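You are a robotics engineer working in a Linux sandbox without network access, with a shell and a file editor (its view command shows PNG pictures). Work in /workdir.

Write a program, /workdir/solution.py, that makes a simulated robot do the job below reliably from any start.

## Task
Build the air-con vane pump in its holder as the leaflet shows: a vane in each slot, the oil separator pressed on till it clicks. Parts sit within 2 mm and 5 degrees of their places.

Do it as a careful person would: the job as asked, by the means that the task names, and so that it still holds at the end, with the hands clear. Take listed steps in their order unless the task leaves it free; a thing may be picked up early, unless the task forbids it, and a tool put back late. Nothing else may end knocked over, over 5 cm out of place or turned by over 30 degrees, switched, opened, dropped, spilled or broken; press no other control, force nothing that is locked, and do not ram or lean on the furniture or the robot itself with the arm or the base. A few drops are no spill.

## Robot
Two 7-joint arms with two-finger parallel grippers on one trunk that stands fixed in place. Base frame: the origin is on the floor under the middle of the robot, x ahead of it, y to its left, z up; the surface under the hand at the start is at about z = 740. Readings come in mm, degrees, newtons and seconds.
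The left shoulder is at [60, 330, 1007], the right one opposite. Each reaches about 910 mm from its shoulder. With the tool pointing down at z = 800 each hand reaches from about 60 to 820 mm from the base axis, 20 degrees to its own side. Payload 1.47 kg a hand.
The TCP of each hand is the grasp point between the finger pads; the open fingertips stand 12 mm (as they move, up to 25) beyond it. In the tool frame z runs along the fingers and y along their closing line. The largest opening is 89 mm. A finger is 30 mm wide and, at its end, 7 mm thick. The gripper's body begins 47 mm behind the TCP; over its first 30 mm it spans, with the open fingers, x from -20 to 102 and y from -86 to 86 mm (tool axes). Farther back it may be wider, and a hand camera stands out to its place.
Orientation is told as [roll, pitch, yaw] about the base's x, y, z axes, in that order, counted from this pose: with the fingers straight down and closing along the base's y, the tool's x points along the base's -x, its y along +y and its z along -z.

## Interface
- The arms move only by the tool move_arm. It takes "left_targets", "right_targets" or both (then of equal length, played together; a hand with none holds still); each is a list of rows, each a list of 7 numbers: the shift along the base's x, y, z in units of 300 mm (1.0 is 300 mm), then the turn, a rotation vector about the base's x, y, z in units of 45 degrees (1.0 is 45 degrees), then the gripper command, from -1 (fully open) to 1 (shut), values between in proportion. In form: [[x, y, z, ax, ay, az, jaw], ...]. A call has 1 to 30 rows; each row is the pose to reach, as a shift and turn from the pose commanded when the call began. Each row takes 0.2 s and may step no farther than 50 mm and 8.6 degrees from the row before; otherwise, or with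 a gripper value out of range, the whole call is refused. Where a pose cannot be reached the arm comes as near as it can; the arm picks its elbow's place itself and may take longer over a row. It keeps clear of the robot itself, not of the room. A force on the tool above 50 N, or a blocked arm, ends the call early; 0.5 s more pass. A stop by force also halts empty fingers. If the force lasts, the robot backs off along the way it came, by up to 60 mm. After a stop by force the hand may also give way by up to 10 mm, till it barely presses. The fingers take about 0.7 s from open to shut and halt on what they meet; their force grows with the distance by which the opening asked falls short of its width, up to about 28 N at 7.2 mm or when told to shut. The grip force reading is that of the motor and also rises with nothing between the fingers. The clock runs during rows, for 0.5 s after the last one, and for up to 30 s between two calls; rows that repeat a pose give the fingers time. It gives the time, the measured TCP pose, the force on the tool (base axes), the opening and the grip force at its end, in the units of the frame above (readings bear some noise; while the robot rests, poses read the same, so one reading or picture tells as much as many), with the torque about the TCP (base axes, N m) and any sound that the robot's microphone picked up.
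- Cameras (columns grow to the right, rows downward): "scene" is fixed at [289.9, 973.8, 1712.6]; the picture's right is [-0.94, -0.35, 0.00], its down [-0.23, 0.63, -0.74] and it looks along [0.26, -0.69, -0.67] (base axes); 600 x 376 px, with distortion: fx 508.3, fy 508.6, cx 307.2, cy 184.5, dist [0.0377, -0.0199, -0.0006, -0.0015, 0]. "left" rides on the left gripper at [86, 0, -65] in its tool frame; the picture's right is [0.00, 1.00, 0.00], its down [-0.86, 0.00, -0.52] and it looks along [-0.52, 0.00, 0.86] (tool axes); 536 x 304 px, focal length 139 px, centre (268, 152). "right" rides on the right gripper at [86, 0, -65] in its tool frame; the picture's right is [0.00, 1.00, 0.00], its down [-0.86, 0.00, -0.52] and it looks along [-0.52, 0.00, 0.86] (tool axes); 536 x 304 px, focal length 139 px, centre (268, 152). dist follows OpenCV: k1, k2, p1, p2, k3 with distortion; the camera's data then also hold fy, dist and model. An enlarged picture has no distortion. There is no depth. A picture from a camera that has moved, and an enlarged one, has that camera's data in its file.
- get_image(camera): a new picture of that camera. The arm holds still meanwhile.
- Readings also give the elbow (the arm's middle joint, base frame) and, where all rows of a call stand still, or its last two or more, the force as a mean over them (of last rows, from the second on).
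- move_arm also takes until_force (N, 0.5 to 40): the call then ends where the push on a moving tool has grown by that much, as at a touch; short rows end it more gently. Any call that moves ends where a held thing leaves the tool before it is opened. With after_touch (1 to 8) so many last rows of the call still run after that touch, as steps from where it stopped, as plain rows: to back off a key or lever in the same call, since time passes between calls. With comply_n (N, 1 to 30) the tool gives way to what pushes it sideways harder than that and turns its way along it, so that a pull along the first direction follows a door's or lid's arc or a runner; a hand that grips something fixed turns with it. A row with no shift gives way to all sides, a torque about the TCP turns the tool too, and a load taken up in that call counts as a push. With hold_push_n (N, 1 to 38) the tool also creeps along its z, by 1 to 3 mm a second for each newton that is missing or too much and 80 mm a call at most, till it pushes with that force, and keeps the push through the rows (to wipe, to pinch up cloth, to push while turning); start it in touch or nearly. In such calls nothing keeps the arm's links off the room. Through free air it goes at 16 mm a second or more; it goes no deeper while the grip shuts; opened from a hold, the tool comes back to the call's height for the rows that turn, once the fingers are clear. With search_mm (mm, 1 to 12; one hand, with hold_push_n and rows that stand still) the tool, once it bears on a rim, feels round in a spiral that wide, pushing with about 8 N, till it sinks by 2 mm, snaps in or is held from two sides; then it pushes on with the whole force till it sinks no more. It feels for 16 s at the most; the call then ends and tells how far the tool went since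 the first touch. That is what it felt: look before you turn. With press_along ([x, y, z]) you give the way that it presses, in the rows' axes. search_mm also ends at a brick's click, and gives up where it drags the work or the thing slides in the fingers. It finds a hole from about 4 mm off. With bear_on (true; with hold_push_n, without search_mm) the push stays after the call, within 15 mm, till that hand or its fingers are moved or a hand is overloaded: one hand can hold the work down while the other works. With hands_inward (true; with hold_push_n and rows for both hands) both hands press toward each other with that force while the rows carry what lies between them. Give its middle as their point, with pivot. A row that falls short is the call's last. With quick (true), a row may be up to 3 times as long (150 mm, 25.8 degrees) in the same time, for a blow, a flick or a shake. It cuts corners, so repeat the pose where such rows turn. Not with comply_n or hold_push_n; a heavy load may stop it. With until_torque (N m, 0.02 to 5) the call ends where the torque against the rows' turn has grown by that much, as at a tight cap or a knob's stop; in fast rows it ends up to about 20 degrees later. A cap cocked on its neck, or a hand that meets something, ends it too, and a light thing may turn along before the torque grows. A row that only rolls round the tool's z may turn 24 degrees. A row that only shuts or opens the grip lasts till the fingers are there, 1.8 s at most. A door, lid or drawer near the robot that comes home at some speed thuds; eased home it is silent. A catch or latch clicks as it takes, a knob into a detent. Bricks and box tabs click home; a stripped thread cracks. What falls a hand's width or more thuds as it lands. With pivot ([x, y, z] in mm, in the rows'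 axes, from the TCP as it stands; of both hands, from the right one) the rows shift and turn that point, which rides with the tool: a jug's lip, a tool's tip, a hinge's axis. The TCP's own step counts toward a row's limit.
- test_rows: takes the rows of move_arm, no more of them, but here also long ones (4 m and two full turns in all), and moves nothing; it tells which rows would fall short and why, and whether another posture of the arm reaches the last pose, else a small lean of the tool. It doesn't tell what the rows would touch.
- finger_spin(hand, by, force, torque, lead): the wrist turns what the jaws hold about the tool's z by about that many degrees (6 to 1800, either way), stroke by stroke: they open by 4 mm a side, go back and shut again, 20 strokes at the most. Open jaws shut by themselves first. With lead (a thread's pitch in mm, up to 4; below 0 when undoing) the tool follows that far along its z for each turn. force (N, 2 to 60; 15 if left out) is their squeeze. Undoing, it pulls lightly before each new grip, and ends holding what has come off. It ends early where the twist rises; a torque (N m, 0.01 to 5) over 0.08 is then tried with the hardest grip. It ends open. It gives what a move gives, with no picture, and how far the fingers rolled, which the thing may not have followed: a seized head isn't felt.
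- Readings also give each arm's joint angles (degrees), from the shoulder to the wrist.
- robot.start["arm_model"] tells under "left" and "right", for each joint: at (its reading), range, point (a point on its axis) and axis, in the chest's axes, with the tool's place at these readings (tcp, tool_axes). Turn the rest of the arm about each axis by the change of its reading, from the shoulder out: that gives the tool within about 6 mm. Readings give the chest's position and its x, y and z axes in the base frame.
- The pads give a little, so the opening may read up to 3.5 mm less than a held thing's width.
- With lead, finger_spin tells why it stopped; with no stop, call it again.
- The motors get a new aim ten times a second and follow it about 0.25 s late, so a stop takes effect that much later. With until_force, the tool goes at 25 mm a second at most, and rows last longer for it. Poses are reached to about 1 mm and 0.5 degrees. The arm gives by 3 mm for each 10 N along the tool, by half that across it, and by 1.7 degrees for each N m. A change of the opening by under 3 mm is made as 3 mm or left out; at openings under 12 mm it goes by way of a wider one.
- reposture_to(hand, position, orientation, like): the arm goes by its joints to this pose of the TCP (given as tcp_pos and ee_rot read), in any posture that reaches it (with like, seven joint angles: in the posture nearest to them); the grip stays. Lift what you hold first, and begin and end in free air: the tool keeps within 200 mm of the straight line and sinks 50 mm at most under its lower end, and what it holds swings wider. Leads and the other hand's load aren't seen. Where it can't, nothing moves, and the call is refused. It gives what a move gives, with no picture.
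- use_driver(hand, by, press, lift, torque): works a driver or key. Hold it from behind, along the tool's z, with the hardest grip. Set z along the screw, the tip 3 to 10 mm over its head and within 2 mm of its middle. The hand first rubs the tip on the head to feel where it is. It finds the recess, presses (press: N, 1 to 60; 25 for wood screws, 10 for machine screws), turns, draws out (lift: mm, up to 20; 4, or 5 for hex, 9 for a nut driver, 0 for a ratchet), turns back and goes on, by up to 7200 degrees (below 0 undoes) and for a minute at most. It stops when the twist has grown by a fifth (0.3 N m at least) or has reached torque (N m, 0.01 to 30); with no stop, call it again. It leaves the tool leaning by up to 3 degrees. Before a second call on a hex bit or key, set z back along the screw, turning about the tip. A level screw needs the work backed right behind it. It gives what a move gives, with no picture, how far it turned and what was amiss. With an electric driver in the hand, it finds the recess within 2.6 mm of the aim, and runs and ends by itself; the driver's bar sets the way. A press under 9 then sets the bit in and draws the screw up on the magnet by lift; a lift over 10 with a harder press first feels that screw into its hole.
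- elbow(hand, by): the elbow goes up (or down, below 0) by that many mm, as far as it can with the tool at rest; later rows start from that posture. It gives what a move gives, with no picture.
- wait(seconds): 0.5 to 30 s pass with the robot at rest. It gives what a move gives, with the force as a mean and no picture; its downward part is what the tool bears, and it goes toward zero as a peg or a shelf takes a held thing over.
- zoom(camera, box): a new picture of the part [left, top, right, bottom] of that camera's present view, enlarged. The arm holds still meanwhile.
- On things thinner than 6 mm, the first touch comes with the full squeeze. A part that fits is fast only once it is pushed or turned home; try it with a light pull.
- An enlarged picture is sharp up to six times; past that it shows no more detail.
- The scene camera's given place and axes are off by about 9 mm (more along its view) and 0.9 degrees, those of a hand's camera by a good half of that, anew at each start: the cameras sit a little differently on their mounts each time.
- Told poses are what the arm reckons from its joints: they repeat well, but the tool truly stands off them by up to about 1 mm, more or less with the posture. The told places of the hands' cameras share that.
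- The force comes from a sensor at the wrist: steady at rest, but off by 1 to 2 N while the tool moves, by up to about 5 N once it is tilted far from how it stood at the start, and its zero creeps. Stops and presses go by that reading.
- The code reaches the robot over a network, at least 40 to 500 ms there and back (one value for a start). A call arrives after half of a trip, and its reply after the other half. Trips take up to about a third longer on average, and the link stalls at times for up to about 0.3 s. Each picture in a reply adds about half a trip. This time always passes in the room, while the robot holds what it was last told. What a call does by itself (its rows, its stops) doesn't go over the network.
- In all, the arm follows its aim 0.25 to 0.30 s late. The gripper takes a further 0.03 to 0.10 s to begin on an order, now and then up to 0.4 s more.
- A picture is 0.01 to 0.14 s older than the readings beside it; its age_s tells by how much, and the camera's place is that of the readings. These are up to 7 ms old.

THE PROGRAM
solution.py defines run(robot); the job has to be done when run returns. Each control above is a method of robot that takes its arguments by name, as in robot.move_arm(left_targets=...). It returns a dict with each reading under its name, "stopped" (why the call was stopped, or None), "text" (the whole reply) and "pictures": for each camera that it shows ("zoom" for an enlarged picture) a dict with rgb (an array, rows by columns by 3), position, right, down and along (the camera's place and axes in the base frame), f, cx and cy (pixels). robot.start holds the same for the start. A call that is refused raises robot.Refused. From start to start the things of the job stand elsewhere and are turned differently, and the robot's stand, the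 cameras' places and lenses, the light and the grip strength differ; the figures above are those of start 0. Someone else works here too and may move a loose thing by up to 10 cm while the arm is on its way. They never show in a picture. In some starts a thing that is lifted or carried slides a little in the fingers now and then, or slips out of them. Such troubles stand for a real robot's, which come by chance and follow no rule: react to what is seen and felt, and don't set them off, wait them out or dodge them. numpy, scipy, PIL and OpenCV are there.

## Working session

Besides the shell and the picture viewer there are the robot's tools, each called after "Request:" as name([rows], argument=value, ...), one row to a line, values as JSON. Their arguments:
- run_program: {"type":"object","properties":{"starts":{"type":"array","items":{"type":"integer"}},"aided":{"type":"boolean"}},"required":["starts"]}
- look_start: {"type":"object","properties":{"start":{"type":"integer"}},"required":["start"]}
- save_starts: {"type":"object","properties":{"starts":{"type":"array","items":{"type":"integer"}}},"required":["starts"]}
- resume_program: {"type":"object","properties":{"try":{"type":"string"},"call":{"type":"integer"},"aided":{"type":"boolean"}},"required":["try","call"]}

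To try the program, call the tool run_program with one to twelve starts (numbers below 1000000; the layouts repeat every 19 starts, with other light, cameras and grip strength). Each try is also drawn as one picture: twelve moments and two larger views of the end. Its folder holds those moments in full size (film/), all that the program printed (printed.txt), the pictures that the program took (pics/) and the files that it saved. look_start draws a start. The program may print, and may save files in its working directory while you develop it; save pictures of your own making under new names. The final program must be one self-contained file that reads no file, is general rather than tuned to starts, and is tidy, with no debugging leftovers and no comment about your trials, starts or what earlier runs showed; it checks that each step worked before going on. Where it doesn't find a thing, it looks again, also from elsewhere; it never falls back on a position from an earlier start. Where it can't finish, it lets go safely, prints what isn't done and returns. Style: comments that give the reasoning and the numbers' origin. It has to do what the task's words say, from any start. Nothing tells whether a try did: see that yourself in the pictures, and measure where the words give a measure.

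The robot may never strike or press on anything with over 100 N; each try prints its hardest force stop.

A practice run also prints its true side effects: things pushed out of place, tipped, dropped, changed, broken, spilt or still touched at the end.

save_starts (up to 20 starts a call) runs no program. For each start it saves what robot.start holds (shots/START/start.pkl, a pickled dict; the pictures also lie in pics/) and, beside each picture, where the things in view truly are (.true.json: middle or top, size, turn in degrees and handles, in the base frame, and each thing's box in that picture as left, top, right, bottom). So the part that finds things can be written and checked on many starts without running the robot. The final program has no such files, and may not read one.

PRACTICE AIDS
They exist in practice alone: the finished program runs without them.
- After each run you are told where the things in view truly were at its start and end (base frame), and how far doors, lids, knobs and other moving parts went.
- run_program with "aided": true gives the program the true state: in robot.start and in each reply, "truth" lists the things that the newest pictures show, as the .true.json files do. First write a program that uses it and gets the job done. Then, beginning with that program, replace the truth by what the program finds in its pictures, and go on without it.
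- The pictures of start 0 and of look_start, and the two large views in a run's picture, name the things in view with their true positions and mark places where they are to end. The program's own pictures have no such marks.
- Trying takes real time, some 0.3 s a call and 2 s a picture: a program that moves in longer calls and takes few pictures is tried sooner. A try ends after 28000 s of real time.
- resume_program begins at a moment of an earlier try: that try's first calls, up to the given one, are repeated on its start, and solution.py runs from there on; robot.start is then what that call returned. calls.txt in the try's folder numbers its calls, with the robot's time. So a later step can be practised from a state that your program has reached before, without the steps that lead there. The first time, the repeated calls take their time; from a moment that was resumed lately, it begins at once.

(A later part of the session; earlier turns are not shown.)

```bash
cd /workdir && cat src/f_bench.py
```

```text
# ------------------------------------------------------------------------------------------------
# The bench: what lies where, and how the hands get about
# ------------------------------------------------------------------------------------------------

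TABLE_HEIGHT = 740.0


def note(*words):
    pass


class Lost(Trouble):
    """The part isn't where it was thought to be."""


class Bench:
    def __init__(self, robot):
        self.robot = robot
        self.left, self.right = self.arms = [Arm(robot, "left"), Arm(robot, "right")]
        self.site = None
        self.head = Thing("front head", HEAD)
        self.pins = [Thing(f"dowel pin {k + 1}", PIN) for k in range(2)]
        self.cylinder, self.rotor = Thing("cylinder", CYLINDER), Thing("rotor", ROTOR)
        self.vanes = [Thing(f"vane {k + 1}", VANE) for k in range(5)]
        self.plate, self.separator = Thing("rear plate", PLATE), Thing("oil separator", SEPARATOR)
        self.parts = [*self.pins, self.cylinder, self.rotor, *self.vanes, self.plate, self.separator]
        self.fitted, self.holders, self.fixtures, self.room = [], {}, [], []
        self.in_holders = set()

    def things(self):
        """All that may hide an edge."""
        return [thing for thing in (self.head, *self.parts, *self.fixtures) if thing.pose is not None]

    def obstacles(self):
        return self.things() + self.room

    # Getting about

    def level(self):
        """Height of travel: over the rotor, wherever it may stand on the board, and over the pump."""
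        tops = [thing.points()[:, 2].max() for thing in self.fitted]
        return max([TABLE_HEIGHT + BOARD_Z - TABLE_Z + 94, *tops]) + 14

    def headroom(self, arm, tool):
        points = gripper(tool, min(arm.gap, 60)).points()
        if arm.held:
            points = np.vstack([points, apply(tool @ arm.grasp, arm.held.shape.points)])
        return points[:, 2].min() - self.level()

    def travel(self, arm, goal):
        """Up, across and down."""
        def clear(tool):
            return raised(tool, max(-self.headroom(arm, tool), 0))

        def upright(start, end):
            count = int(abs(end[2, 3] - start[2, 3]) / 25 + 0.96)
            return [raised(start, (end[2, 3] - start[2, 3]) * (k + 1) / count) for k in range(count)]

        start, end = clear(arm.aim), clear(goal)
        across = [clear(tool) for tool in arm.sweep(start, end)]
        arm.parked = False
        if not arm.play(upright(arm.aim, start) + across + upright(end, goal)):
            raise Trouble(f"the {arm.side} arm didn't get there: {arm.stopped or 'it fell short'}")

    def park(self, arm):
        """Beside the work. The right hand stays low and well forward, which keeps its elbow over
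        the shoulder and so off the curtain."""
        if not arm.parked:
            arm.centre_elbow()
            if arm is self.left:
                self.travel(arm, pose([400, 560, 1000], tool_axes(120)))
            else:
                self.travel(arm, pose([450, self.site[1, 3] - 330, 960], tool_axes(-60)))
            arm.parked = True

    def other(self, arm):
        return self.left if arm is self.right else self.right

    def engage(self, arm):
        if not self.other(arm).held:
            self.park(self.other(arm))
        arm.centre_elbow()

    def viewpoint(self, arm, point, distance, line=-UP, turn=None, lean=0):
        """(cost, tool pose) from which the camera sees the point from that distance, as nearly
        along that line and with the wrist's turn and the tool's outward lean as near as may be."""
        turn = arm.wrist_turn(arm.tool) if turn is None else turn
        tipping = np.cross(heading(bearing(point - arm.shoulder)), UP)
        options = []
        for yaw, leaning in itertools.product(range(0, 360, 15), (-18, 0, 18, 32)):
            axes = tool_axes(yaw, leaning * tipping)
            # From 45 degrees off the tool's axis on, the fingers are in the way.
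            for sight, farther in itertools.product((0, 14, 28), (0, 35, 70)):
                ray = axes @ rot([0, -sight, 0])[:, 2]
                tool = pose(point - (distance + farther) * ray - axes @ arm.mount[:3, 3], axes)
                if arm.reaches(tool):
                    options.append((angle_between(ray, line) + 0.3 * abs(leaning - lean) + 0.4 * farther
                                    + 0.12 * abs(arm.wrist_turn(tool) - turn), tool))
        for cost, tool in sorted(options, key=lambda option: option[0]):
            if self.headroom(arm, tool) >= 0 and clearance(gripper(tool, WIDEST), self.room) > 20:
                return cost, tool
        return np.inf, None

    def go_to_see(self, point, distance, arm=None, **wishes):
        """Brings the camera of that arm, or of the better placed one, to see the point."""
        choices = [(*self.viewpoint(one, point, distance, **wishes), one) for one in ([arm] if arm else self.arms)]
        _, tool, arm = min(choices, key=lambda choice: choice[0] + 0.1 * length(point - choice[2].shoulder))
        if tool is None:
            raise Trouble("no camera gets there")
        self.engage(arm)
        self.travel(arm, tool)
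        arm.open_to(WIDEST)
        return arm

    # Finding things

    def find_board(self):
        height = TABLE_HEIGHT + BOARD_Z - TABLE_Z
        found = board_outline([View(self.robot.start["pictures"][arm.side], arm) for arm in self.arms], height)
        spots = [np.array([600.0, y, height]) for y in (0, 300, -150)]
        for _ in range(5):
            spot = spots[0] if found is None else found[0]
            spots = spots[1:] + spots[:1]
            self.site = pose(spot - [np.mean(BOARD_X), 0, BOARD_Z])
            arm = self.go_to_see(spot, 350, self.left, turn=200, lean=32, line=unit([0.15, 0, -1]))
            view = arm.look(box=[60, 25, 476, 261])
            found = board_outline([view], height)
            if found and np.abs(found[1] - [np.ptp(BOARD_X), np.ptp(BOARD_Y)]).max() < 45:
                self.site = pose(found[0], rot([0, 0, found[2]])) @ pose([-np.mean(BOARD_X), 0, -BOARD_Z])
                self.room = [Thing("leaflet", LEAFLET, self.site)]
                return
        raise Trouble("the red board isn't to be seen")

    def calibrate(self, arm):
        """Measures the camera's true place on the tool, with the bare head as the mark: the head
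        has to come out at one place, however the tool is turned and tilted."""
        views, centres = [], []
        turns = (40, 130, 220, 310, 175)
        if arm.wrist_turn(arm.tool) > 175:
            turns = (310, 220, 130, 40, 175)
        for turn, distance, lean in zip(turns, (170, 230, 170, 200, 170), (0, -18, 32, 0, 18)):
            self.go_to_see(self.head.pose[:3, 3], distance, arm, turn=turn, lean=lean)
            view = arm.look(self.head.points(), 16)
            seen = Thing("", HEAD, scan([view], HEAD, [self.head.pose], 27)[0][1])
            seen.pose = refine([view], [seen], [5, 5, 12, 0, 0, 0], reaches=(14, 10, 6, 4, 3, 2))[0]
            seen.pose = best_turn([view], HEAD, seen.pose)
            seen.pose, share = refine([view], [seen], [2, 2, 4, 1, 1, 3])
            note("calib", arm.side, seen.pose[:3, 3], share)
            if share < 0.5:
                continue
            views.append(view)
            centres.append(apply(inverse(view.camera()), seen.pose[:3, 3]))
            # Linear first: tool @ (camera's place + centre as seen) = head, for each view.
            rows = [np.c_[one.tool[:3, :3], -np.eye(3)] for one in views] + [np.diag([0.05] * 3 + [0, 0, 0.4])]
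            values = [-apply(one.tool @ NOMINAL_MOUNT, centre) for one, centre in zip(views, centres)]
            values.append([0, 0, 0, 0, 0, 0.4 * (TABLE_HEIGHT - TABLE_Z)])
            solution = np.linalg.lstsq(np.vstack(rows), np.concatenate(values), rcond=None)[0]
            arm.mount = shifted(NOMINAL_MOUNT, solution[:3])
            self.head.pose = pose(solution[3:], rot([0, 0, wrapped(bearing(seen.pose[:3, 0]), 180)]))
        if len(views) < 4:
            raise Trouble("the front head isn't to be seen in its holder")
        # What counts most is the middle between the fingers, so that is measured by itself and kept.
        fingers = Thing("", FINGERS, arm.tool)
        view = arm.look(fingers.points(), 8)
        fingers.pose = scan([view], FINGERS, [view.tool], 6, step=0.5, plane=(view.tool[:3, 1], np.zeros(3)))[0][1]
        fingers.pose, share = refine([view], [fingers], [0, 1, 1, 0, 0, 0], reaches=(4, 3, 2, 2), axes=view.tool[:3, :3])
        note("fingers", difference(fingers.pose, view.tool)[:3] @ view.tool[:3, :3], share)
        between_fingers = apply(inverse(view.camera()), fingers.middle())
        first_mount, head = arm.mount, self.head.pose

        def mount(x):
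            frame = nudged(first_mount, x[:6])
            return shifted(frame, -apply(frame, between_fingers) * [0, share > 0.5, 0])

        terms = [(view, visible_edges(view, self.head),
                  lambda x, tool=view.tool: inverse(tool @ mount(x)) @ nudged(head, x[6:])) for view in views]
        x, fit = fit_edges(terms, [4, 4, 4, 1, 1, 1, 3, 3, 0.3, 0, 0, 2], (14, 10, 8, 6, 4, 3, 3, 2, 2))
        arm.mount, self.head.pose = mount(x), nudged(head, x[6:])
        tint = np.vstack([tints(view.rgb)[view.colours() == RED] for view in views])
        arm.cast = np.median(tint, axis=0) - COLOURS[RED]
        note("mount", arm.side, arm.mount[:3, 3] - NOMINAL_MOUNT[:3, 3], rot_vector(arm.mount @ inverse(NOMINAL_MOUNT)),
             self.head.pose[:3, 3], bearing(self.head.pose[:3, 0]), fit, arm.cast)

    def lay_out(self):
        """Holders, pins and vanes belong to the board; each is looked at before it is taken."""
        self.site = self.head.pose.copy()
        self.room = [Thing(name, shape, self.site) for name, shape in
                     (("leaflet", LEAFLET), ("board", BOARD), ("table", TABLE))]
        for parts, shape, spots, turn in ((self.pins, CUP, PIN_CUPS, 0), (self.vanes, BLOCK, VANE_BLOCKS, 90)):
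            for part, spot in zip(parts, spots):
                part.pose = self.site @ pose([*spot, BOARD_Z]) @ spun(turn)
                self.holders[part] = Thing("holder", shape, part.pose)
        self.in_holders = set(self.holders)
        self.fixtures = [*self.holders.values(), Thing("stand", STAND, self.site @ pose([*SPARE_STAND, BOARD_Z]))]

    def spot_parts(self, arm):
        """Looks for the missing parts from where the camera is: each patch that is neither board
        nor table nor a known thing is enlarged and compared with their models."""
        wide = arm.look(box=[90, 10, 446, 212])
        colours = wide.colours()
        ground_points = wide.on_level(np.indices(colours.shape)[::-1].transpose(1, 2, 0), TABLE_HEIGHT)
        strange = (colours <= BRASS) & (self.room[-1].distance(ground_points - 5 * UP) < 0)
        strange &= np.linalg.norm(ground_points - wide.camera()[:3, 3], axis=2) < 1.7 * (wide.camera()[2, 3] - TABLE_HEIGHT)
        tried = np.zeros(strange.shape, bool)
        for _ in range(10):
            missing = [part for part in self.parts if part.pose is None]
            known = wide.outline([*self.things(), self.room[0], gripper(wide.tool, wide.gap)])
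            found = patches(strange & ~ndimage.binary_dilation(known, iterations=3) & ~tried, 30)
            if not missing or not found:
                return
            tried |= found[0]
            points = wide.on_level(np.argwhere(found[0])[:, ::-1], TABLE_HEIGHT + 40)
            view = arm.look(points, 30)
            best = recognise(view, view.project(points.mean(axis=0)), {part.shape for part in missing},
                             self.things(), self.room)
            note("patch", points.mean(axis=0), found[0].sum(), best and (best[0], best[1].middle(), tilt_of(best[1].pose),
                 [part.name for part in missing if part.shape is best[1].shape]))
            if best and best[0] > 0.45:
                next(part for part in missing if part.shape is best[1].shape).pose = best[1].pose

    def search(self, first=None):
        """Looks from one place after another till every part is known."""
        spots = [(70, -150), (70, 150), (-120, 170), (-120, -170), (140, 0), (120, 300), (100, -330), (-250, 0),
                 (-120, 380), (-120, -380), (0, 0)]
        spots = [apply(self.site, [*spot, BOARD_Z]) for spot in spots]
        for spot in ([] if first is None else [first]) + spots:
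            if all(part.pose is not None for part in self.parts):
                return
            try:
                self.spot_parts(self.go_to_see(spot, 300, turn=190, lean=18))
            except Trouble as trouble:
                note("search", trouble)

    def measure(self, part, views):
        """Brings the part's pose up to date from close views."""
        others = self.things()
        if part in self.in_holders:
            holder = self.holders[part]
            holder.pose, share = refine(views, [holder], [1.5, 1.5, 0.3, 0, 0, 0.5], others, reaches=(9, 6, 4, 3, 2))
            part.pose = holder.pose
            # The part stands on the board, with half a millimetre of play in its holder.
            part.pose, share = refine(views, [part], [0.6, 0.6, 0.3, 1.5, 1.5, 1.5], others)
        else:
            others.remove(part)
            part.pose = scan(views, part.shape, [part.pose], 9, others)[0][1]
            share = fit_loose(views, part, others, self.room)
        note("measure", part.name, part.pose[:3, 3], rot_vector(part.pose), share)
        if share < 0.42:
            raise Lost(f"the {part.name} isn't where it was")

    def look_at(self, part):
        self.measure(part, [self.go_to_see(part.middle(), 190).look(part.points(), 14)])

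    def see_pump(self, view):
        """Brings the pump's pose up to date: the head can turn and shift a little in its holder,
        and each posture of an arm has an error of its own."""
        built = [self.head, *self.fitted]
        turning = [thing for thing in self.fitted if thing.shape in (ROTOR, VANE)]
        frame, share = refine([view], built, [1, 1, 0.2, 0, 0, 0.7], self.things(), reaches=(9, 6, 4, 3, 2, 1.5))
        note("pump", difference(frame, self.head.pose), share)
        if share < 0.3:
            return False
        move_all(built, frame)
        if turning and self.plate not in self.fitted:
            frame, share = refine([view], turning, [0.15, 0.15, 0, 0, 0, 1], self.things())
            note("rotor", difference(frame, self.rotor.pose), share)
            move_all(turning, frame)
        return True

    def side_view(self, holder):
        """A picture of a held part from the other hand's camera, as nearly along the closing line
        as may be. The pump in it ties the picture to the holding arm's frame."""
        arm, part = self.other(holder), holder.held
        point, hand = part.middle(), gripper(holder.tool, holder.gap)
        tipping = np.cross(heading(bearing(point - arm.shoulder)), UP)
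        options = []
        for side, yaw, lean in itertools.product(range(60, 151, 15), range(0, 360, 15), (0, 18, 32)):
            away, axes = heading(arm.sign * side), tool_axes(yaw, lean * tipping)
            tool = pose(point + 260 * away + 150 * UP - axes @ arm.mount[:3, 3], axes)
            x, y, z = apply(inverse(tool @ arm.mount), point)
            if arm.reaches(tool) and abs(x) < 1.2 * z and -0.8 * z < y < 0.1 * z:
                cost = 90 * abs(away @ holder.tool[:3, 0]) + 0.2 * lean + 0.05 * abs(arm.wrist_turn(tool) - arm.wrist_turn(arm.tool))
                options.append((cost, tool))
        for _, tool in sorted(options, key=lambda option: option[0]):
            if self.headroom(arm, tool) >= 0 and all(clearance(gripper(step, WIDEST), [hand, self.room[0]], 50) > 45
                                                     for step in arm.sweep(arm.aim, tool)):
                break
        else:
            raise Trouble("the other camera can't get beside the part")
        self.travel(arm, tool)
        view = arm.look(np.vstack([part.points(), self.head.points()]), 10)
        self.park(arm)
        seen = [Thing(thing.name, thing.shape, thing.pose) for thing in (self.head, *self.fitted)]
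        frame = refine([view], seen, [1.5, 1.5, 0.5, 0, 0, 0.5], [part, hand], reaches=(9, 6, 4, 3, 2, 1.5))[0]
        view.tool = self.head.pose @ inverse(frame) @ view.tool
        note("side", difference(frame, self.head.pose))
        return view
```

```bash
cd /workdir && head -c 28000 src/g_job.py
```

```text
# ------------------------------------------------------------------------------------------------
# The job
# ------------------------------------------------------------------------------------------------

# Heights of the parts' undersides over the head's top, and how far above that each first engages.
PLACES = {PIN: (-9, 9), CYLINDER: (0, 45), ROTOR: (-40, 40), VANE: (0, 36), PLATE: (36, 18), SEPARATOR: (48, 14)}
# Within this height over its place a part is past all rims and may be let go. The press fits grip
# before they are home: a pin from 6.6 mm on, the separator from 8 mm at the most.
GUIDED = {PIN: 8.0, CYLINDER: 30.0, ROTOR: 30.0, VANE: 1.5, PLATE: 7.0, SEPARATOR: 10.0}
# A part that looks this much too high isn't home. A picture tells a black vane's height only roughly.
PROUD = {CYLINDER: 2.5, ROTOR: 2.5, VANE: 6.0, PLATE: 2.0, SEPARATOR: 2.0}
PRESSABLE = (PIN, PLATE, SEPARATOR)
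ATTEMPTS = 8
# Where a part that meets a rim is tried next: shifts along the tool's x and y, and a turn.
PECKS = [(0, 0, 0), (1.3, 0, 0), (-1.3, 0, 0), (0, 1, 0), (0, -1, 0), (0, 0, 2.5), (0, 0, -2.5)]


class Job(Bench):
    def place_of(self, part):
        frame = self.head.pose @ pose([0, 0, PLACES[part.shape][0]])
        if part.shape is PIN:
            return frame @ pose([*PIN_HOLES[self.pins.index(part)], 0])
        if part.shape is ROTOR:
            # One slot points along the bore's long axis, as in the leaflet.
            return frame @ spun(-90)
        if part.shape is VANE:
            # Against the slot's inner end a vane is 17 mm from the axis; the bore leaves it 1.4 mm or more.
            return self.rotor.pose @ spun(SLOT_ANGLES[self.vanes.index(part)]) @ pose([17.8, 0, 40])
        return frame

    def goals(self, part):
        """The poses in which the part counts as in its place."""
        period = 180 if part.shape is VANE else part.shape.period or 15
        return [self.place_of(part) @ spun(angle) for angle in range(0, 360, period)]

    def offset(self, part):
        """How far the part's underside is beside its place, and how far over it."""
        x, y, z = apply(inverse(self.place_of(part)), part.pose[:3, 3])
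        return np.hypot(x, y), z

    def in_pump(self, part):
        """Whether the part needs no new grip: it is in its place, or a press will bring it there."""
        beside, over = self.offset(part)
        return beside < 3 and over < (GUIDED if part.shape in PRESSABLE else PROUD)[part.shape] and tilt_of(part.pose) < 6

    def planner(self, part):
        return Planner(self.arms, part, self.obstacles(), self.level())

    # Taking

    def fetch(self, part):
        """Gets the part into a hand. Gives that hand, and whether it came by way of the other one."""
        if part not in self.in_holders:
            self.look_at(part)
        planner, plan = self.planner(part), None
        if tilt_of(part.pose) < 35:
            # A part that no grasp brings to its place is taken anyway, and then set down nearer.
            plan = planner.for_upright(self.goals(part)) or planner.for_upright([part.pose])
        elif part.shape in SIDE_GRIPS:
            plan = planner.for_lying()
        if plan is None:
            raise Trouble(f"no hand can take the {part.name} as it lies")
        note("plan", part.name, plan.arm.side, plan.grasp[:3, 3], 180 - tilt_of(plan.grasp), plan.early, plan.width)
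        self.take(part, plan)
        return (self.hand_over(plan.arm), True) if plan.goal is None else (plan.arm, False)

    def take(self, part, plan):
        arm, lying = plan.arm, plan.goal is None
        self.engage(arm)
        arm.open_to(WIDEST)
        before, middle, tool = part.pose, part.middle(), part.pose @ plan.grasp
        way = UP if lying else part.pose[:3, 2]
        for height in np.arange(HOVER, 140, 15):
            hover = shifted(tool, height * way)
            if clearance(gripper(hover, WIDEST), self.obstacles()) > 8:
                break
        self.travel(arm, hover)
        self.measure(part, [arm.look(part.points(), 10)])
        part.pose = turned_like(part.shape, part.pose, before)
        if length(part.middle() - middle) > 5 or length(difference(part.pose, before)[3:]) > (14 if lying else 6):
            raise Trouble(f"the {part.name} has moved")
        arm.open_to(opening(plan.width))
        if lying:
            # The picture gives place and heading; the height is felt, as a thin part leaves no room for error.
            turn = wrapped(bearing(part.pose[:3, 2]) - bearing(before[:3, 2]))
            tool = nudged(tool, np.r_[(part.middle() - middle) * [1, 1, 0], turn * UP], apply(inverse(tool), middle))
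            arm.straight(raised(tool, 25))
            arm.feel(tool[2, 3] - 2, 3)
            if arm.tool[2, 3] > tool[2, 3] + 3:
                raise Trouble(f"the fingers met something on their way to the {part.name}")
            self.grip(arm, part, inverse(arm.tool) @ part.pose, plan.width)
        else:
            self.close_in(part, plan)
        self.in_holders.discard(part)
        arm.straight(shifted(arm.aim, 20 * way), step=5)
        note("lifted", arm.gap, arm.force, arm.torque)
        self.check_grip(arm)

    def close_in(self, part, plan):
        """Brings the fingers in along the part's axis, and grips."""
        arm, tool = plan.arm, part.pose @ plan.grasp
        arm.straight(part.pose @ raised(plan.grasp, 25))
        if not arm.straight(tool, step=5, until_force=5):
            raise Trouble(f"the fingers met something on their way to the {part.name}")
        arm.settle(tool)
        self.grip(arm, part, inverse(plan.grasp), plan.width)

    def grip(self, arm, part, grasp, width):
        arm.open_to(0)
        arm.rest()
        note("gripped", part.name, arm.gap, width, arm.force)
        # The pads give, so the opening reads up to 3.5 mm under the width.
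        if not max(width - 3.6, 2) < arm.gap < width + 3:
            arm.open_to(opening(width))
            raise Trouble(f"the fingers didn't shut on the {part.name}")
        arm.held, arm.grasp, arm.width = part, grasp, arm.gap

    def hand_over(self, giver):
        """Passes a part that was taken lying to the other hand, which takes it as if it stood."""
        part, taker = giver.held, self.other(giver)
        shape = part.shape
        if shape in SMALL and inverse(giver.grasp)[2, 3] > shape.middle[2]:
            giver.grasp = end_for_end(shape, giver.grasp)
        # Over the free table before the board, where both arms are half stretched.
        point = np.array([500, 20 + self.site[1, 3] / 2, self.level() + 50])
        found = self.planner(part).for_passing(giver, taker, self.goals(part), point)
        if found is None:
            raise Trouble(f"the {part.name} can't change hands as it is held")
        plan, meeting = found
        note("passing", plan.grasp[:3, 3], 180 - tilt_of(plan.grasp), tilt_of(meeting), 180 - tilt_of(meeting @ inverse(giver.grasp)))
        self.travel(giver, meeting @ inverse(giver.grasp))
        self.check_grip(giver)
        self.engage(taker)
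        taker.open_to(WIDEST)
        self.travel(taker, part.pose @ raised(plan.grasp, 110))
        # Two pictures from different distances tell how far off the part is.
        views = [taker.look(part.points(), 16)]
        taker.straight(part.pose @ raised(plan.grasp, 45))
        views.append(taker.look(part.points(), 14))
        before, hand = part.pose, [gripper(giver.tool, giver.gap)]
        self.find_in_fingers(giver, views, hand, play=2.0)
        part.pose = best_turn(views, shape, part.pose, hand)
        part.pose, share = refine(views, [part], [1, 1, 1, 2, 2, 2], hand)
        note("offered", (difference(part.pose, before).reshape(2, 3) @ giver.tool[:3, :3]).ravel(), share)
        # The grasp stays as it was planned, whichever way the part turned out to be rolled.
        roll = 0 if shape is VANE else bearing(part.pose[:3, :3].T @ before[:3, 0])
        plan.grasp = spun(roll) @ plan.grasp
        if share < 0.3 or clearance(gripper(part.pose @ plan.grasp, opening(plan.width)), hand) < 0.5:
            raise Trouble(f"the {part.name} has shifted in the fingers")
        taker.open_to(opening(plan.width))
        self.close_in(part, plan)
        giver.held = None
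        giver.open_to(opening(giver.width))
        self.back_off(giver, 70)
        self.park(giver)
        self.check_grip(taker)
        return taker

    def back_off(self, arm, distance):
        arm.straight(shifted(arm.aim, -distance * arm.aim[:3, 2]), step=12)

    def set_down(self, arm):
        """Lays what the hand holds on a free spot of the table, upright if it is held that way."""
        part = arm.held
        upright = tilt_of(arm.grasp) > 115 and tilt_of(part.pose) < 60
        axes = rot(swing(part.pose[:3, 2], UP) if upright else swing(arm.tool[:3, 2], -UP)) @ part.pose[:3, :3]
        others = [thing for thing in self.things() if thing is not part]
        options = []
        for x, y, yaw in itertools.product((-185, -250), range(-200, 201, 50), range(0, 360, 30)):
            spot = apply(self.site, [x, y, TABLE_Z])
            frame = laid_down(part.shape, rot([0, 0, yaw]) @ axes, spot, spot[2])
            tool = frame @ inverse(arm.grasp)
            free = min(length((thing.middle() - spot)[:2]) - thing.shape.size for thing in others)
            options.append((arm.strain(tool) + 0.5 * max(100 - free, 0) + 0.03 * length(spot - [500, 50 * arm.sign, spot[2]])
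                            + 0.03 * abs(arm.wrist_turn(tool) - arm.joints[6] - 180), tool))
        tool = min(options, key=lambda option: option[0])[1]
        self.engage(arm)
        self.travel(arm, raised(tool, 15))
        self.check_grip(arm)
        arm.feel(tool[2, 3] - 10, 3 + max(-arm.force[2], 0))
        self.let_go(arm)

    # Carrying

    def check_grip(self, arm):
        if arm.gap < arm.width - 2.5:
            part, arm.held = arm.held, None
            raise Lost(f"the {part.name} has slipped out of the fingers")

    def find_in_fingers(self, arm, views, others, play=0.3):
        """Fits the held part anew: it can slide along the pads and pivot between them, and has
        only so much play across them. Gives the confirmed share."""
        part, axes = arm.held, arm.tool[:3, :3]
        shape, pivot = part.shape, apply(inverse(arm.grasp), [0, 0, fingertip(arm.gap) - 8])
        frames = [nudged(arm.tool @ arm.grasp, np.r_[aside * axes[:, 1], pitch * axes[:, 1]], pivot)
                  for pitch in range(-30, 31, 3) for aside in ([0] if play < 1 else [-play, 0, play])]
        sigma = [4, play, 4, 0.5 + play, 6, 2 * bool(shape.period) + play * (play > 1)]
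        fits = [refine(views, [Thing("", shape, frame)], sigma, others, axes=axes)
                for _, frame in scan(views, shape, frames, 12, others, "all", plane=axes.T[::2])[:4]]
        part.pose, share = max(fits, key=lambda fit: fit[1])
        return share

    def check_hold(self, arm, doubt):
        """Measures the part in the fingers."""
        self.check_grip(arm)
        part = arm.held
        view = arm.look(part.points(), 12)
        shape, expected, axes = part.shape, part.pose, arm.tool[:3, :3]
        others = [thing for thing in self.things() if thing is not part]
        kept, share = refine([view], [part], [0.8, 0.3, 0.25, 0.5, 0.5, 2 * bool(shape.period)], others, axes=axes)
        part.pose = kept
        note("in hand", (difference(part.pose, expected).reshape(2, 3) @ axes).ravel(), share, arm.gap, arm.force)
        if shape in SMALL:
            # The hand's camera lies in the plane in which these slide. It shows whether both ends
            # are still in place; where they have gone takes a view from the side.
            edges = visible_edges(view, part, others)
            edges = edges[np.abs(edges[:, 3:] @ part.pose[:3, :3].T @ axes[:, 1]) > 0.7]
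            ends = [confirmed(view, part.pose, edges[(edges[:, 2] > shape.middle[2]) == top]) for top in (False, True)]
            note("ends", np.array(ends))
            if doubt or min(ends) < 0.25 or length(difference(kept, expected)[:3]) > 1.3:
                share = self.find_in_fingers(arm, [view, self.side_view(arm)], others)
                note("slid", (difference(part.pose, expected).reshape(2, 3) @ axes).ravel(), share)
        else:
            moved_share = self.find_in_fingers(arm, [view], others)
            note("free", (difference(part.pose, expected).reshape(2, 3) @ axes).ravel(), moved_share)
            if moved_share < share + 0.06:
                part.pose = kept
        arm.grasp = inverse(arm.tool) @ part.pose

    def plan_held(self, arm):
        part = arm.held
        plan = self.planner(part).for_held(arm, inverse(arm.grasp), arm.width, self.goals(part), arm.joints[6] + 180, 0.2)[1]
        if plan is None:
            raise Trouble(f"the {part.name} can't be put in as it is held")
        return plan

    def put(self, arm, doubt):
        """Tells whether the part went in; if not, it is still held."""
        part = arm.held
        shape, entry = part.shape, PLACES[part.shape][1]
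        plan = self.plan_held(arm)
        hover = raised(plan.goal, entry + 14) @ plan.grasp
        # Beside the pump, the part shows against the board and doesn't hide the pump.
        shifts = ([-75, 0, 0], [-40, 90, 0], [-40, -90, 0], [0, 105, 0], [0, -105, 0], [0, 0, 0])
        asides = [shifted(hover, hover[:3, :3] @ shift * [1, 1, 0] + 15 * UP) for shift in shifts]
        self.travel(arm, max(asides, key=arm.reaches))
        self.check_hold(arm, doubt)
        if shape in (CYLINDER, PLATE):
            self.see_pump(arm.look(self.head.points(), 25))
        plan = self.plan_held(arm)
        self.travel(arm, raised(plan.goal, entry + 14) @ plan.grasp)
        if shape not in (CYLINDER, PLATE):
            self.see_pump(arm.look(self.head.points(), 14))
        goal = turned_like(shape, self.place_of(part), plan.goal)
        across = (goal @ plan.grasp)[:3, 1]
        for along, aside, turn in PECKS if doubt else PECKS[:1]:
            self.check_grip(arm)
            tool = nudged(goal, np.r_[along * np.cross(across, -UP) + aside * across, turn * UP]) @ plan.grasp
            arm.settle(raised(tool, entry + 3))
            # The weight that the pump takes over counts as a push.
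            weight = max(-arm.force[2], 0)
            for force in (6, 12):
                arm.feel(tool[2, 3] + (plan.early or -3), force + weight)
                short = arm.tool[2, 3] - tool[2, 3] - plan.early
                note("down", difference(arm.tool, tool), arm.force, arm.torque, "short", short)
                if shape in SMALL or not 2 < short < GUIDED[shape]:
                    break
            self.check_grip(arm)
            if short < GUIDED[shape] and (shape is not VANE or self.seat_vane(arm, -self.place_of(part)[:3, 0])):
                self.let_go(arm)
                part.pose = goal
                return True
            arm.straight(raised(tool, entry + 4), step=8)
        return False

    def seat_vane(self, arm, inward):
        """Slides the vane to the inner end of its slot. That it stops there shows that it is in."""
        before = arm.force
        for _ in range(3):
            arm.straight(shifted(arm.aim, 1.2 * inward))
            note("inward", (arm.force - before) @ inward)
            if (before - arm.force) @ inward > 1.3:
                return True
        return False

    def let_go(self, arm):
        arm.open_to(opening(arm.width))
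        arm.held = None
        arm.straight(raised(arm.aim, HOVER), step=12)
        arm.open_to(WIDEST)

    # In the pump

    def inspect(self, arm, part):
        """Looks at a part in the pump, from where the hand is. Tells whether it is home."""
        shape = part.shape
        view = arm.look(np.vstack([part.points(), self.head.points()]), 6)
        self.see_pump(view)
        goal = turned_like(shape, self.place_of(part), part.pose)
        others = [thing for thing in self.things() if thing is not part]
        heights = [raised(goal, height) for height in np.arange(0, PLACES[shape][1] + 1, 1.5)]
        part.pose = scan([view], shape, heights, 0, others, "all")[0][1]
        part.pose, share = refine([view], [part], [0.7 if shape is VANE else 0.2, 0.2, 1, 0.3, 0.3, 2 * bool(shape.period)],
                                  others, axes=goal[:3, :3])
        note("inspect", part.name, difference(part.pose, goal), share)
        if share < 0.35:
            raise Lost(f"the {part.name} isn't in its place")
        return self.offset(part)[1] < PROUD[shape]

    def press_home(self, part):
        """Presses on the part's top with the shut fingertips, as it would slide in a grip. They also
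        feel its height. Gives the hand that did it."""
        shape = part.shape
        top = part.shape.solids[-1].top * UP
        place = apply(self.place_of(part), top)
        found = self.planner(part).for_pressing(place)
        if found is None:
            raise Trouble(f"no hand gets on top of the {part.name}")
        arm, tool = found
        self.engage(arm)
        self.travel(arm, raised(tool, 40))
        self.see_pump(arm.look(self.head.points(), 14))
        tool = shifted(tool, apply(self.place_of(part), top) - place)
        arm.open_to(0)
        arm.settle(raised(tool, PLACES[shape][1] + 4))
        if arm.feel(tool[2, 3] - 3, 3):
            raise Lost(f"the {part.name} isn't under the fingertips")
        heights = [arm.tool[2, 3] - tool[2, 3]]
        note("touch", difference(arm.tool, tool))

        def home():
            heights.append(arm.tool[2, 3] - tool[2, 3])
            if shape is SEPARATOR:
                return self.left.heard_click or self.right.heard_click
            return heights[-1] < 1.2 and heights[-2] - heights[-1] < 0.4 and len(heights) > 4

        pressed = arm.press(tool, home)
        note("pressed", np.array(heights), pressed)
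        arm.straight(raised(tool, 40))
        arm.open_to(WIDEST)
        part.pose = raised(turned_like(shape, self.place_of(part), part.pose), 0 if pressed else heights[-1])
        if not pressed:
            raise Trouble(f"the {part.name} doesn't go home")
        return arm

    def check_seat(self, arm, part):
        shape = part.shape
        if shape in (PIN, SEPARATOR) or (shape is PLATE and not self.inspect(arm, part)):
            arm = self.press_home(part)
        if shape is not PIN and not self.inspect(arm, part):
            raise Trouble(f"the {part.name} stands proud")
        if shape is VANE:
            part.pose = turned_like(shape, self.place_of(part), part.pose)

    # The order of work

    def free_hands(self):
        for arm in sorted(self.arms, key=lambda arm: bool(arm.held)):
            if arm.held:
                self.set_down(arm)
            elif not arm.parked:
                self.back_off(arm, 30)

    def relocate(self, part):
        """Finds a part that was lost. It may have fallen into its place or back into its holder,
        where it would be taken for a piece of these."""
        last = part.middle()
        over_place = self.offset(part)[0] < 25
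        guesses = [(self.place_of(part), False)] * (over_place and part.shape is not VANE)
        if part in self.holders and part not in self.in_holders:
            guesses.append((self.holders[part].pose, True))
        for part.pose, in_holder in guesses:
            self.in_holders = self.in_holders | {part} if in_holder else self.in_holders - {part}
            try:
                return self.look_at(part)
            except Lost:
                continue
        self.in_holders.discard(part)
        part.pose = None
        self.search(last * [1, 1, 0] + TABLE_HEIGHT * UP)
        if part.pose is None and over_place and part.shape in SMALL:
            # A vane in its slot looks much like the empty slot; a pin is felt for.
            part.pose = self.place_of(part)

    def fit(self, part):
        """Takes step after step, each chosen from what was last seen and felt, till the part sits."""
        lost = False
        for attempt in range(ATTEMPTS):
            try:
                if attempt:
                    self.free_hands()
                if part.pose is None:
                    self.search()
                elif lost:
                    self.relocate(part)
                if part.pose is None:
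                    raise Trouble(f"the {part.name} isn't to be seen")
                if self.in_pump(part):
                    arm = self.go_to_see(part.middle(), 170)
                else:
                    arm, doubt = self.fetch(part)
                    if not (self.put(arm, doubt) or self.put(arm, True)):
                        raise Trouble(f"the {part.name} doesn't go in")
                self.check_seat(arm, part)
                self.fitted.append(part)
                return
            except Trouble as trouble:
                note("TROUBLE", trouble)
                lost = isinstance(trouble, Lost)
        raise Trouble(f"the {part.name} couldn't be fitted")

    def build(self):
        self.right.centre_elbow()
        self.find_board()
        self.head.pose = self.site
        for arm in self.arms:
            self.calibrate(arm)
        self.lay_out()
        self.search()
        for part in self.parts:
            self.fit(part)

    def clear_away(self):
        """Leaves nothing in the hands, and the hands beside the work."""
        for _ in range(3):
            try:
                if any(arm.held for arm in self.arms):
                    self.free_hands()
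                for arm in sorted(self.arms, key=lambda arm: arm.parked):
                    self.park(arm)
                return
            except (Trouble, self.robot.Refused) as trouble:
                print(f"Setback: {trouble}.")


def run(robot):
    job = Job(robot)
    try:
        job.build()
    except (Trouble, robot.Refused) as trouble:
        print(f"Stopped: {trouble}.")
    job.clear_away()
    missing = [part.name for part in job.parts if part not in job.fitted]
    print(f"Not fitted: {', '.join(missing)}." if missing else "The pump is built.")
```

Request:
run_program(starts=[58,64,69,70])

```text
start 58: the program ran to its end; ended at 294 s after 195 calls; force stops 0; side effects: none; picture: runs/015_start58/film.png
truly, at the start (base frame, mm): dowel pin middle [627.0, 205.0, 779.0], turned -90.0 degrees; dowel pin middle [682.0, 205.0, 779.0], turned -90.0 degrees; oval-bore cylinder middle [735.0, 358.0, 770.0], turned 78.0 degrees; slotted rotor middle [844.0, 243.0, 799.0], turned 30.0 degrees; sliding vane middle [647.0, -10.0, 770.0], turned -90.0 degrees; sliding vane middle [647.0, -48.0, 770.0], turned -90.0 degrees; sliding vane middle [647.0, -86.0, 770.0], turned -90.0 degrees; sliding vane middle [647.0, -124.0, 770.0], turned -90.0 degrees; sliding vane middle [647.0, -162.0, 770.0], turned -90.0 degrees; compressor rear plate middle [819.0, -8.0, 765.0], turned -149.0 degrees; oil separator middle [614.0, -252.0, 758.0], turned 45.0 degrees
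truly, at the end (base frame, mm): oval-bore cylinder middle [697.0, 90.0, 816.0], turned 92.0 degrees; slotted rotor middle [845.0, 245.0, 799.0], turned 31.0 degrees; sliding vane middle [647.0, -10.0, 770.0], turned -90.0 degrees; sliding vane middle [647.0, -48.0, 770.0], turned -90.0 degrees; sliding vane middle [647.0, -86.0, 770.0], turned -90.0 degrees; sliding vane middle [647.0, -124.0, 770.0], turned -90.0 degrees; sliding vane middle [647.0, -162.0, 770.0], turned -90.0 degrees; compressor rear plate middle [819.0, -8.0, 765.0], turned -149.0 degrees; oil separator middle [614.0, -252.0, 758.0], turned 45.0 degrees; vane pump leaflet middle [993.0, 106.0, 873.0], turned -90.0 degrees; compressor front head middle [697.0, 90.0, 776.0], turned -89.0 degrees; red work board middle [727.0, 90.0, 766.0], turned -90.0 degrees
VANE)
              ~~~~~~~~~~~~~~~~~~~~~~~~~~~~~~~^~~~~~~~~~~~~~~~~~~~~~~~~~~~~~~~~~~~~~~~~
TypeError: can't multiply sequence by non-int of type 'numpy.bool'

start 64: the program ran to its end; ended at 674 s after 334 calls; force stops 0; side effects: none; picture: runs/015_start64/film.png
truly, at the start (base frame, mm): dowel pin middle [527.0, 55.0, 779.0], turned -90.0 degrees; dowel pin middle [582.0, 55.0, 779.0], turned -90.0 degrees; oval-bore cylinder middle [547.0, 187.0, 770.0], turned -144.0 degrees; slotted rotor middle [613.0, -179.0, 799.0], turned 48.0 degrees; sliding vane middle [547.0, -160.0, 770.0], turned -90.0 degrees; sliding vane middle [547.0, -198.0, 770.0], turned -90.0 degrees; sliding vane middle [547.0, -236.0, 770.0], turned -90.0 degrees; sliding vane middle [547.0, -274.0, 770.0], turned -90.0 degrees; sliding vane middle [547.0, -312.0, 770.0], turned -90.0 degrees; compressor rear plate middle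 [588.0, -397.0, 753.0], turned -133.0 degrees; oil separator middle [715.0, -216.0, 770.0], turned -88.0 degrees; compressor front head middle [597.0, -60.0, 776.0], turned -90.0 degrees; red work board middle [627.0, -60.0, 766.0], turned -90.0 degrees
truly, at the end (base frame, mm): dowel pin middle [558.0, -61.0, 816.0], turned -104.0 degrees; dowel pin middle [634.0, -59.0, 816.0], turned -104.0 degrees; oval-bore cylinder middle [596.0, -60.0, 816.0], turned -89.0 degrees; slotted rotor middle [596.0, -60.0, 805.0], turned -89.0 degrees; sliding vane middle [597.0, -77.0, 816.0], turned -89.0 degrees; sliding vane middle [547.0, -198.0, 770.0], turned -90.0 degrees; sliding vane middle [547.0, -236.0, 770.0], turned -90.0 degrees; sliding vane middle [547.0, -274.0, 770.0], turned -90.0 degrees; sliding vane middle [547.0, -312.0, 770.0], turned -90.0 degrees; compressor rear plate middle [588.0, -397.0, 753.0], turned -133.0 degrees; oil separator middle [715.0, -216.0, 770.0], turned -88.0 degrees; yellow patch lead middle [555.0, 690.0, 742.0]; yellow banana plug middle [688.0, 664.0, 746.0], turned 90.0 degrees; compressor front head middle [596.0, -60.0, 776.0], turned -89.0 degrees; yellow banana plug middle [688.0, 716.0, 746.0], turned 90.0 degrees; red work board middle [627.0, -60.0, 766.0], turned -90.0 degrees
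Stopped: the vane 1 couldn't be fitted.
Not fitted: vane 1, vane 2, vane 3, vane 4, vane 5, rear plate, oil separator.

start 69: the program ran to its end; ended at 348 s after 216 calls; force stops 0; side effects: none; picture: runs/015_start69/film.png
truly, at the start (base frame, mm): dowel pin middle [527.0, 155.0, 779.0], turned -90.0 degrees; dowel pin middle [582.0, 155.0, 779.0], turned -90.0 degrees; oval-bore cylinder middle [461.0, 64.0, 767.0], turned -60.0 degrees; slotted rotor middle [733.0, 204.0, 799.0], turned -131.0 degrees; sliding vane middle [547.0, -60.0, 770.0], turned -90.0 degrees; sliding vane middle [547.0, -98.0, 770.0], turned -90.0 degrees; sliding vane middle [547.0, -136.0, 770.0], turned -90.0 degrees; sliding vane middle [547.0, -174.0, 770.0], turned -90.0 degrees; sliding vane middle [547.0, -212.0, 770.0], turned -90.0 degrees; compressor rear plate middle [472.0, -130.0, 764.0], turned 17.0 degrees; oil separator middle [647.0, 138.0, 770.0], turned 167.0 degrees; compressor front head middle [597.0, 40.0, 776.0], turned -90.0 degrees; red work board middle [627.0, 40.0, 766.0], turned -90.0 degrees
truly, at the end (base frame, mm): dowel pin middle [635.0, 39.0, 816.0], turned -75.0 degrees; oval-bore cylinder middle [597.0, 40.0, 816.0], turned -91.0 degrees; slotted rotor middle [597.0, 40.0, 805.0], turned -160.0 degrees; sliding vane middle [547.0, -59.0, 770.0], turned -91.0 degrees; sliding vane middle [547.0, -98.0, 770.0], turned -90.0 degrees; sliding vane middle [547.0, -136.0, 770.0], turned -90.0 degrees; sliding vane middle [547.0, -174.0, 770.0], turned -90.0 degrees; sliding vane middle [547.0, -212.0, 770.0], turned -90.0 degrees; compressor rear plate middle [472.0, -130.0, 764.0], turned 17.0 degrees; oil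 separator middle [647.0, 138.0, 770.0], turned 167.0 degrees; compressor front head middle [597.0, 40.0, 776.0], turned -91.0 degrees; red work board middle [627.0, 40.0, 766.0], turned -90.0 degrees; vane pump leaflet middle [898.0, 47.0, 873.0], turned -91.0 degrees
VANE)
              ~~~~~~~~~~~~~~~~~~~~~~~~~~~~~~~^~~~~~~~~~~~~~~~~~~~~~~~~~~~~~~~~~~~~~~~~
TypeError: can't multiply sequence by non-int of type 'numpy.bool'

start 70: the program ran to its end; ended at 765 s after 473 calls; force stops 0; side effects: none; picture: runs/015_start70/film.png
truly, at the start (base frame, mm): dowel pin middle [527.0, 205.0, 779.0], turned -90.0 degrees; dowel pin middle [582.0, 205.0, 779.0], turned -90.0 degrees; oval-bore cylinder middle [459.0, 308.0, 767.0], turned 160.0 degrees; slotted rotor middle [687.0, 137.0, 799.0], turned 75.0 degrees; sliding vane middle [547.0, -10.0, 770.0], turned -90.0 degrees; sliding vane middle [547.0, -48.0, 770.0], turned -90.0 degrees; sliding vane middle [547.0, -86.0, 770.0], turned -90.0 degrees; sliding vane middle [547.0, -124.0, 770.0], turned -90.0 degrees; sliding vane middle [547.0, -162.0, 770.0], turned -90.0 degrees; compressor rear plate middle [633.0, -141.0, 765.0], turned -97.0 degrees; oil separator middle [400.0, -103.0, 758.0], turned -58.0 degrees; compressor front head middle [597.0, 90.0, 776.0], turned -90.0 degrees; red work board middle [627.0, 90.0, 766.0], turned -90.0 degrees
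truly, at the end (base frame, mm): oval-bore cylinder middle [596.0, 90.0, 816.0], turned 89.0 degrees; slotted rotor middle [596.0, 90.0, 805.0], turned 52.0 degrees; sliding vane middle [608.0, 106.0, 816.0], turned -127.0 degrees; sliding vane middle [587.0, 104.0, 816.0], turned -56.0 degrees; sliding vane middle [580.0, 85.0, 816.0], turned 16.0 degrees; sliding vane middle [596.0, 73.0, 816.0], turned -92.0 degrees; sliding vane middle [613.0, 84.0, 816.0], turned -19.0 degrees; compressor rear plate middle [597.0, 90.0, 847.0], turned -92.0 degrees; oil separator middle [400.0, -103.0, 758.0], turned -58.0 degrees; compressor front head middle [596.0, 90.0, 776.0], turned -91.0 degrees; yellow patch lead middle [555.0, 840.0, 742.0]; red work board middle [627.0, 90.0, 766.0], turned -90.0 degrees
Stopped: the oil separator couldn't be fitted.
Not fitted: oil separator.
```

```bash
cd /workdir && grep -n -v "calib\|press \|patch" runs/015_start58/log.txt | cut -c1-230 | tail -45
```

```text
20:[102s c58 v21] plan dowel pin 1 left [-6.46  0.   63.72] 8.00 0 6
21:[108s c61 v22] measure dowel pin 1 [681.84 204.18 751.87] [ 0.03 -0.09 -0.19] 0.71
22:[116s c69 v22] gripped dowel pin 1 5.70 6 [-0.4 -0.2  0.2]
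23:[118s c70 v22] lifted 5.70 [-0.4  0.2 -0.2] [-0.02 -0.05 -0.01]
24:[122s c73 v23] in hand [-0.73  0.2  -0.07 -0.15  0.17  0.  ] 0.51 5.70 [-0.2 -0.4 -0.3]
25:[122s c73 v23] ends [0.87 0.68]
26:[126s c76 v24] pump [-0.83 -1.09  0.04  0.    0.    0.03] 0.74
27:[130s c80 v24] down [ 0.78 -0.43  7.21  0.05 -0.4   0.11] [ 1.4 -0.5  0.2] [ 0.02 -0.04  0.  ] short 7.21
28:[136s c86 v25] pump [-0.16 -0.01 -0.02  0.    0.    0.15] 0.80
29:[142s c91 v25] touch [ 0.98 -0.12  6.36 -0.02  0.31 -0.03]
38:[159s c100 v25] pressed [ 6.36  5.86  5.66  4.66  3.96  2.86  1.76 -1.54 -1.54] True
39:[161s c102 v25] plan dowel pin 2 left [ 0.    0.   61.87] 0.00 0 6
40:[165s c105 v26] measure dowel pin 2 [627.   204.12 751.89] [-0.03 -0.37 -0.19] 0.78
41:[174s c113 v26] gripped dowel pin 2 5.70 6 [-0.1 -0.1  0.2]
42:[175s c114 v26] lifted 5.70 [-0.4  0.3 -0.2] [-0.04 -0.06 -0.01]
43:[179s c117 v27] in hand [-0.07  0.01 -0.01 -0.27  0.03 -0.  ] 0.50 5.70 [-0.4 -0.3  0.1]
44:[179s c117 v27] ends [0.04 0.53]
45:[190s c121 v28] side [1.75 0.67 0.14 0.   0.   0.02]
46:[190s c121 v28] slid [-0.39  0.03 -1.35 -0.38 -0.27  0.  ] 0.54
47:[194s c124 v29] pump [-0.21 -0.2  -0.13  0.    0.   -0.46] 0.67
48:[198s c128 v29] down [ 0.21 -0.18  7.2   0.12 -0.13 -0.28] [ 0.5 -0.6  0. ] [ 0.02 -0.13 -0.01] short 7.20
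49:[204s c134 v30] pump [-0.11 -0.12 -0.07  0.    0.   -0.19] 0.66
50:[210s c139 v30] touch [-0.17  0.44  6.84  0.2  -0.2   0.2 ]
58:[225s c147 v30] pressed [ 6.84  6.74  5.94  5.34  4.04  2.54 -0.46 -0.56] True
59:[231s c152 v31] measure cylinder [735.35 356.87 751.59] [ -0.     0.   167.99] 0.83
60:[231s c152 v31] plan cylinder left [ 28.05 -20.37  38.14] 0.00 0 23.05
61:[236s c155 v32] measure cylinder [734.84 356.4  751.67] [ -0.    -0.   168.06] 0.67
62:[248s c163 v32] gripped cylinder 23.20 23.05 [-1.2 -0.2  1.4]
63:[249s c164 v32] lifted 23.20 [-0.6 -0.2 -4.2] [ 0.14  0.01 -0.01]
64:[254s c167 v33] in hand [-0.46 -0.02  0.13  0.22  0.35  1.72] 0.76 23.20 [-0.3  0.4 -4. ]
65:[254s c167 v33] free [-0.49 -0.01  0.18  0.22  0.37  1.7 ] 0.75
66:[256s c169 v34] pump [ 0.37 -0.33  0.04  0.    0.   -0.18] 0.68
67:[264s c174 v34] down [ 0.27 -0.    3.35  0.01  0.12  0.02] [ 0.3  0.  -2.2] [0.05 0.1  0.  ] short 3.35
68:[265s c175 v34] down [ 0.47 -0.1   3.35 -0.08  0.17 -0.08] [-3.3  1.4  5.7] [ 0.11  0.3  -0.03] short 3.35
69:[271s c180 v35] pump [ 0.47 -0.53 -0.01  0.    0.    0.92] 0.65
70:[271s c180 v35] inspect cylinder [-0.14  0.21 -0.07  0.19 -0.03  1.33] 0.73
71:[276s c183 v36] measure rotor [843.85 242.05 750.78] [ 0.   -0.   29.76] 0.56
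72:[276s c183 v36] plan rotor left [ -2.17   3.75 107.29] 32.00 0 14
73:[282s c186 v37] measure rotor [843.74 242.8  750.76] [ 0.    0.   29.53] 0.55
74:[291s c193 v37] gripped rotor 14.10 14 [-0.1 -0.4 -0.2]
75:[293s c194 v37]    # move_arm stopped in row 5 (left hand): the held thing left the tool; the commanded pose is now the measured one
76:[293s c194 v37] lifted 0.00 [-0.1 -0.6 -0.2] [ 0.07 -0.02  0.02]
77:[293s c194 v37] TROUBLE the rotor has slipped out of the fingers
78:[294s c195 v37] Traceback (most recent call last): |   File "solution.py", line 1931, in run |     _run(_Rob(robot)) |     ~~~~^^^^^^^^^^^^^ |   File "solution.py", line 1876, in run |     job.build() |     ~~~~~~~~~^^ |   File
79:[294s c195 v37] end; cpu 41.28 elbow min y -345.00
```

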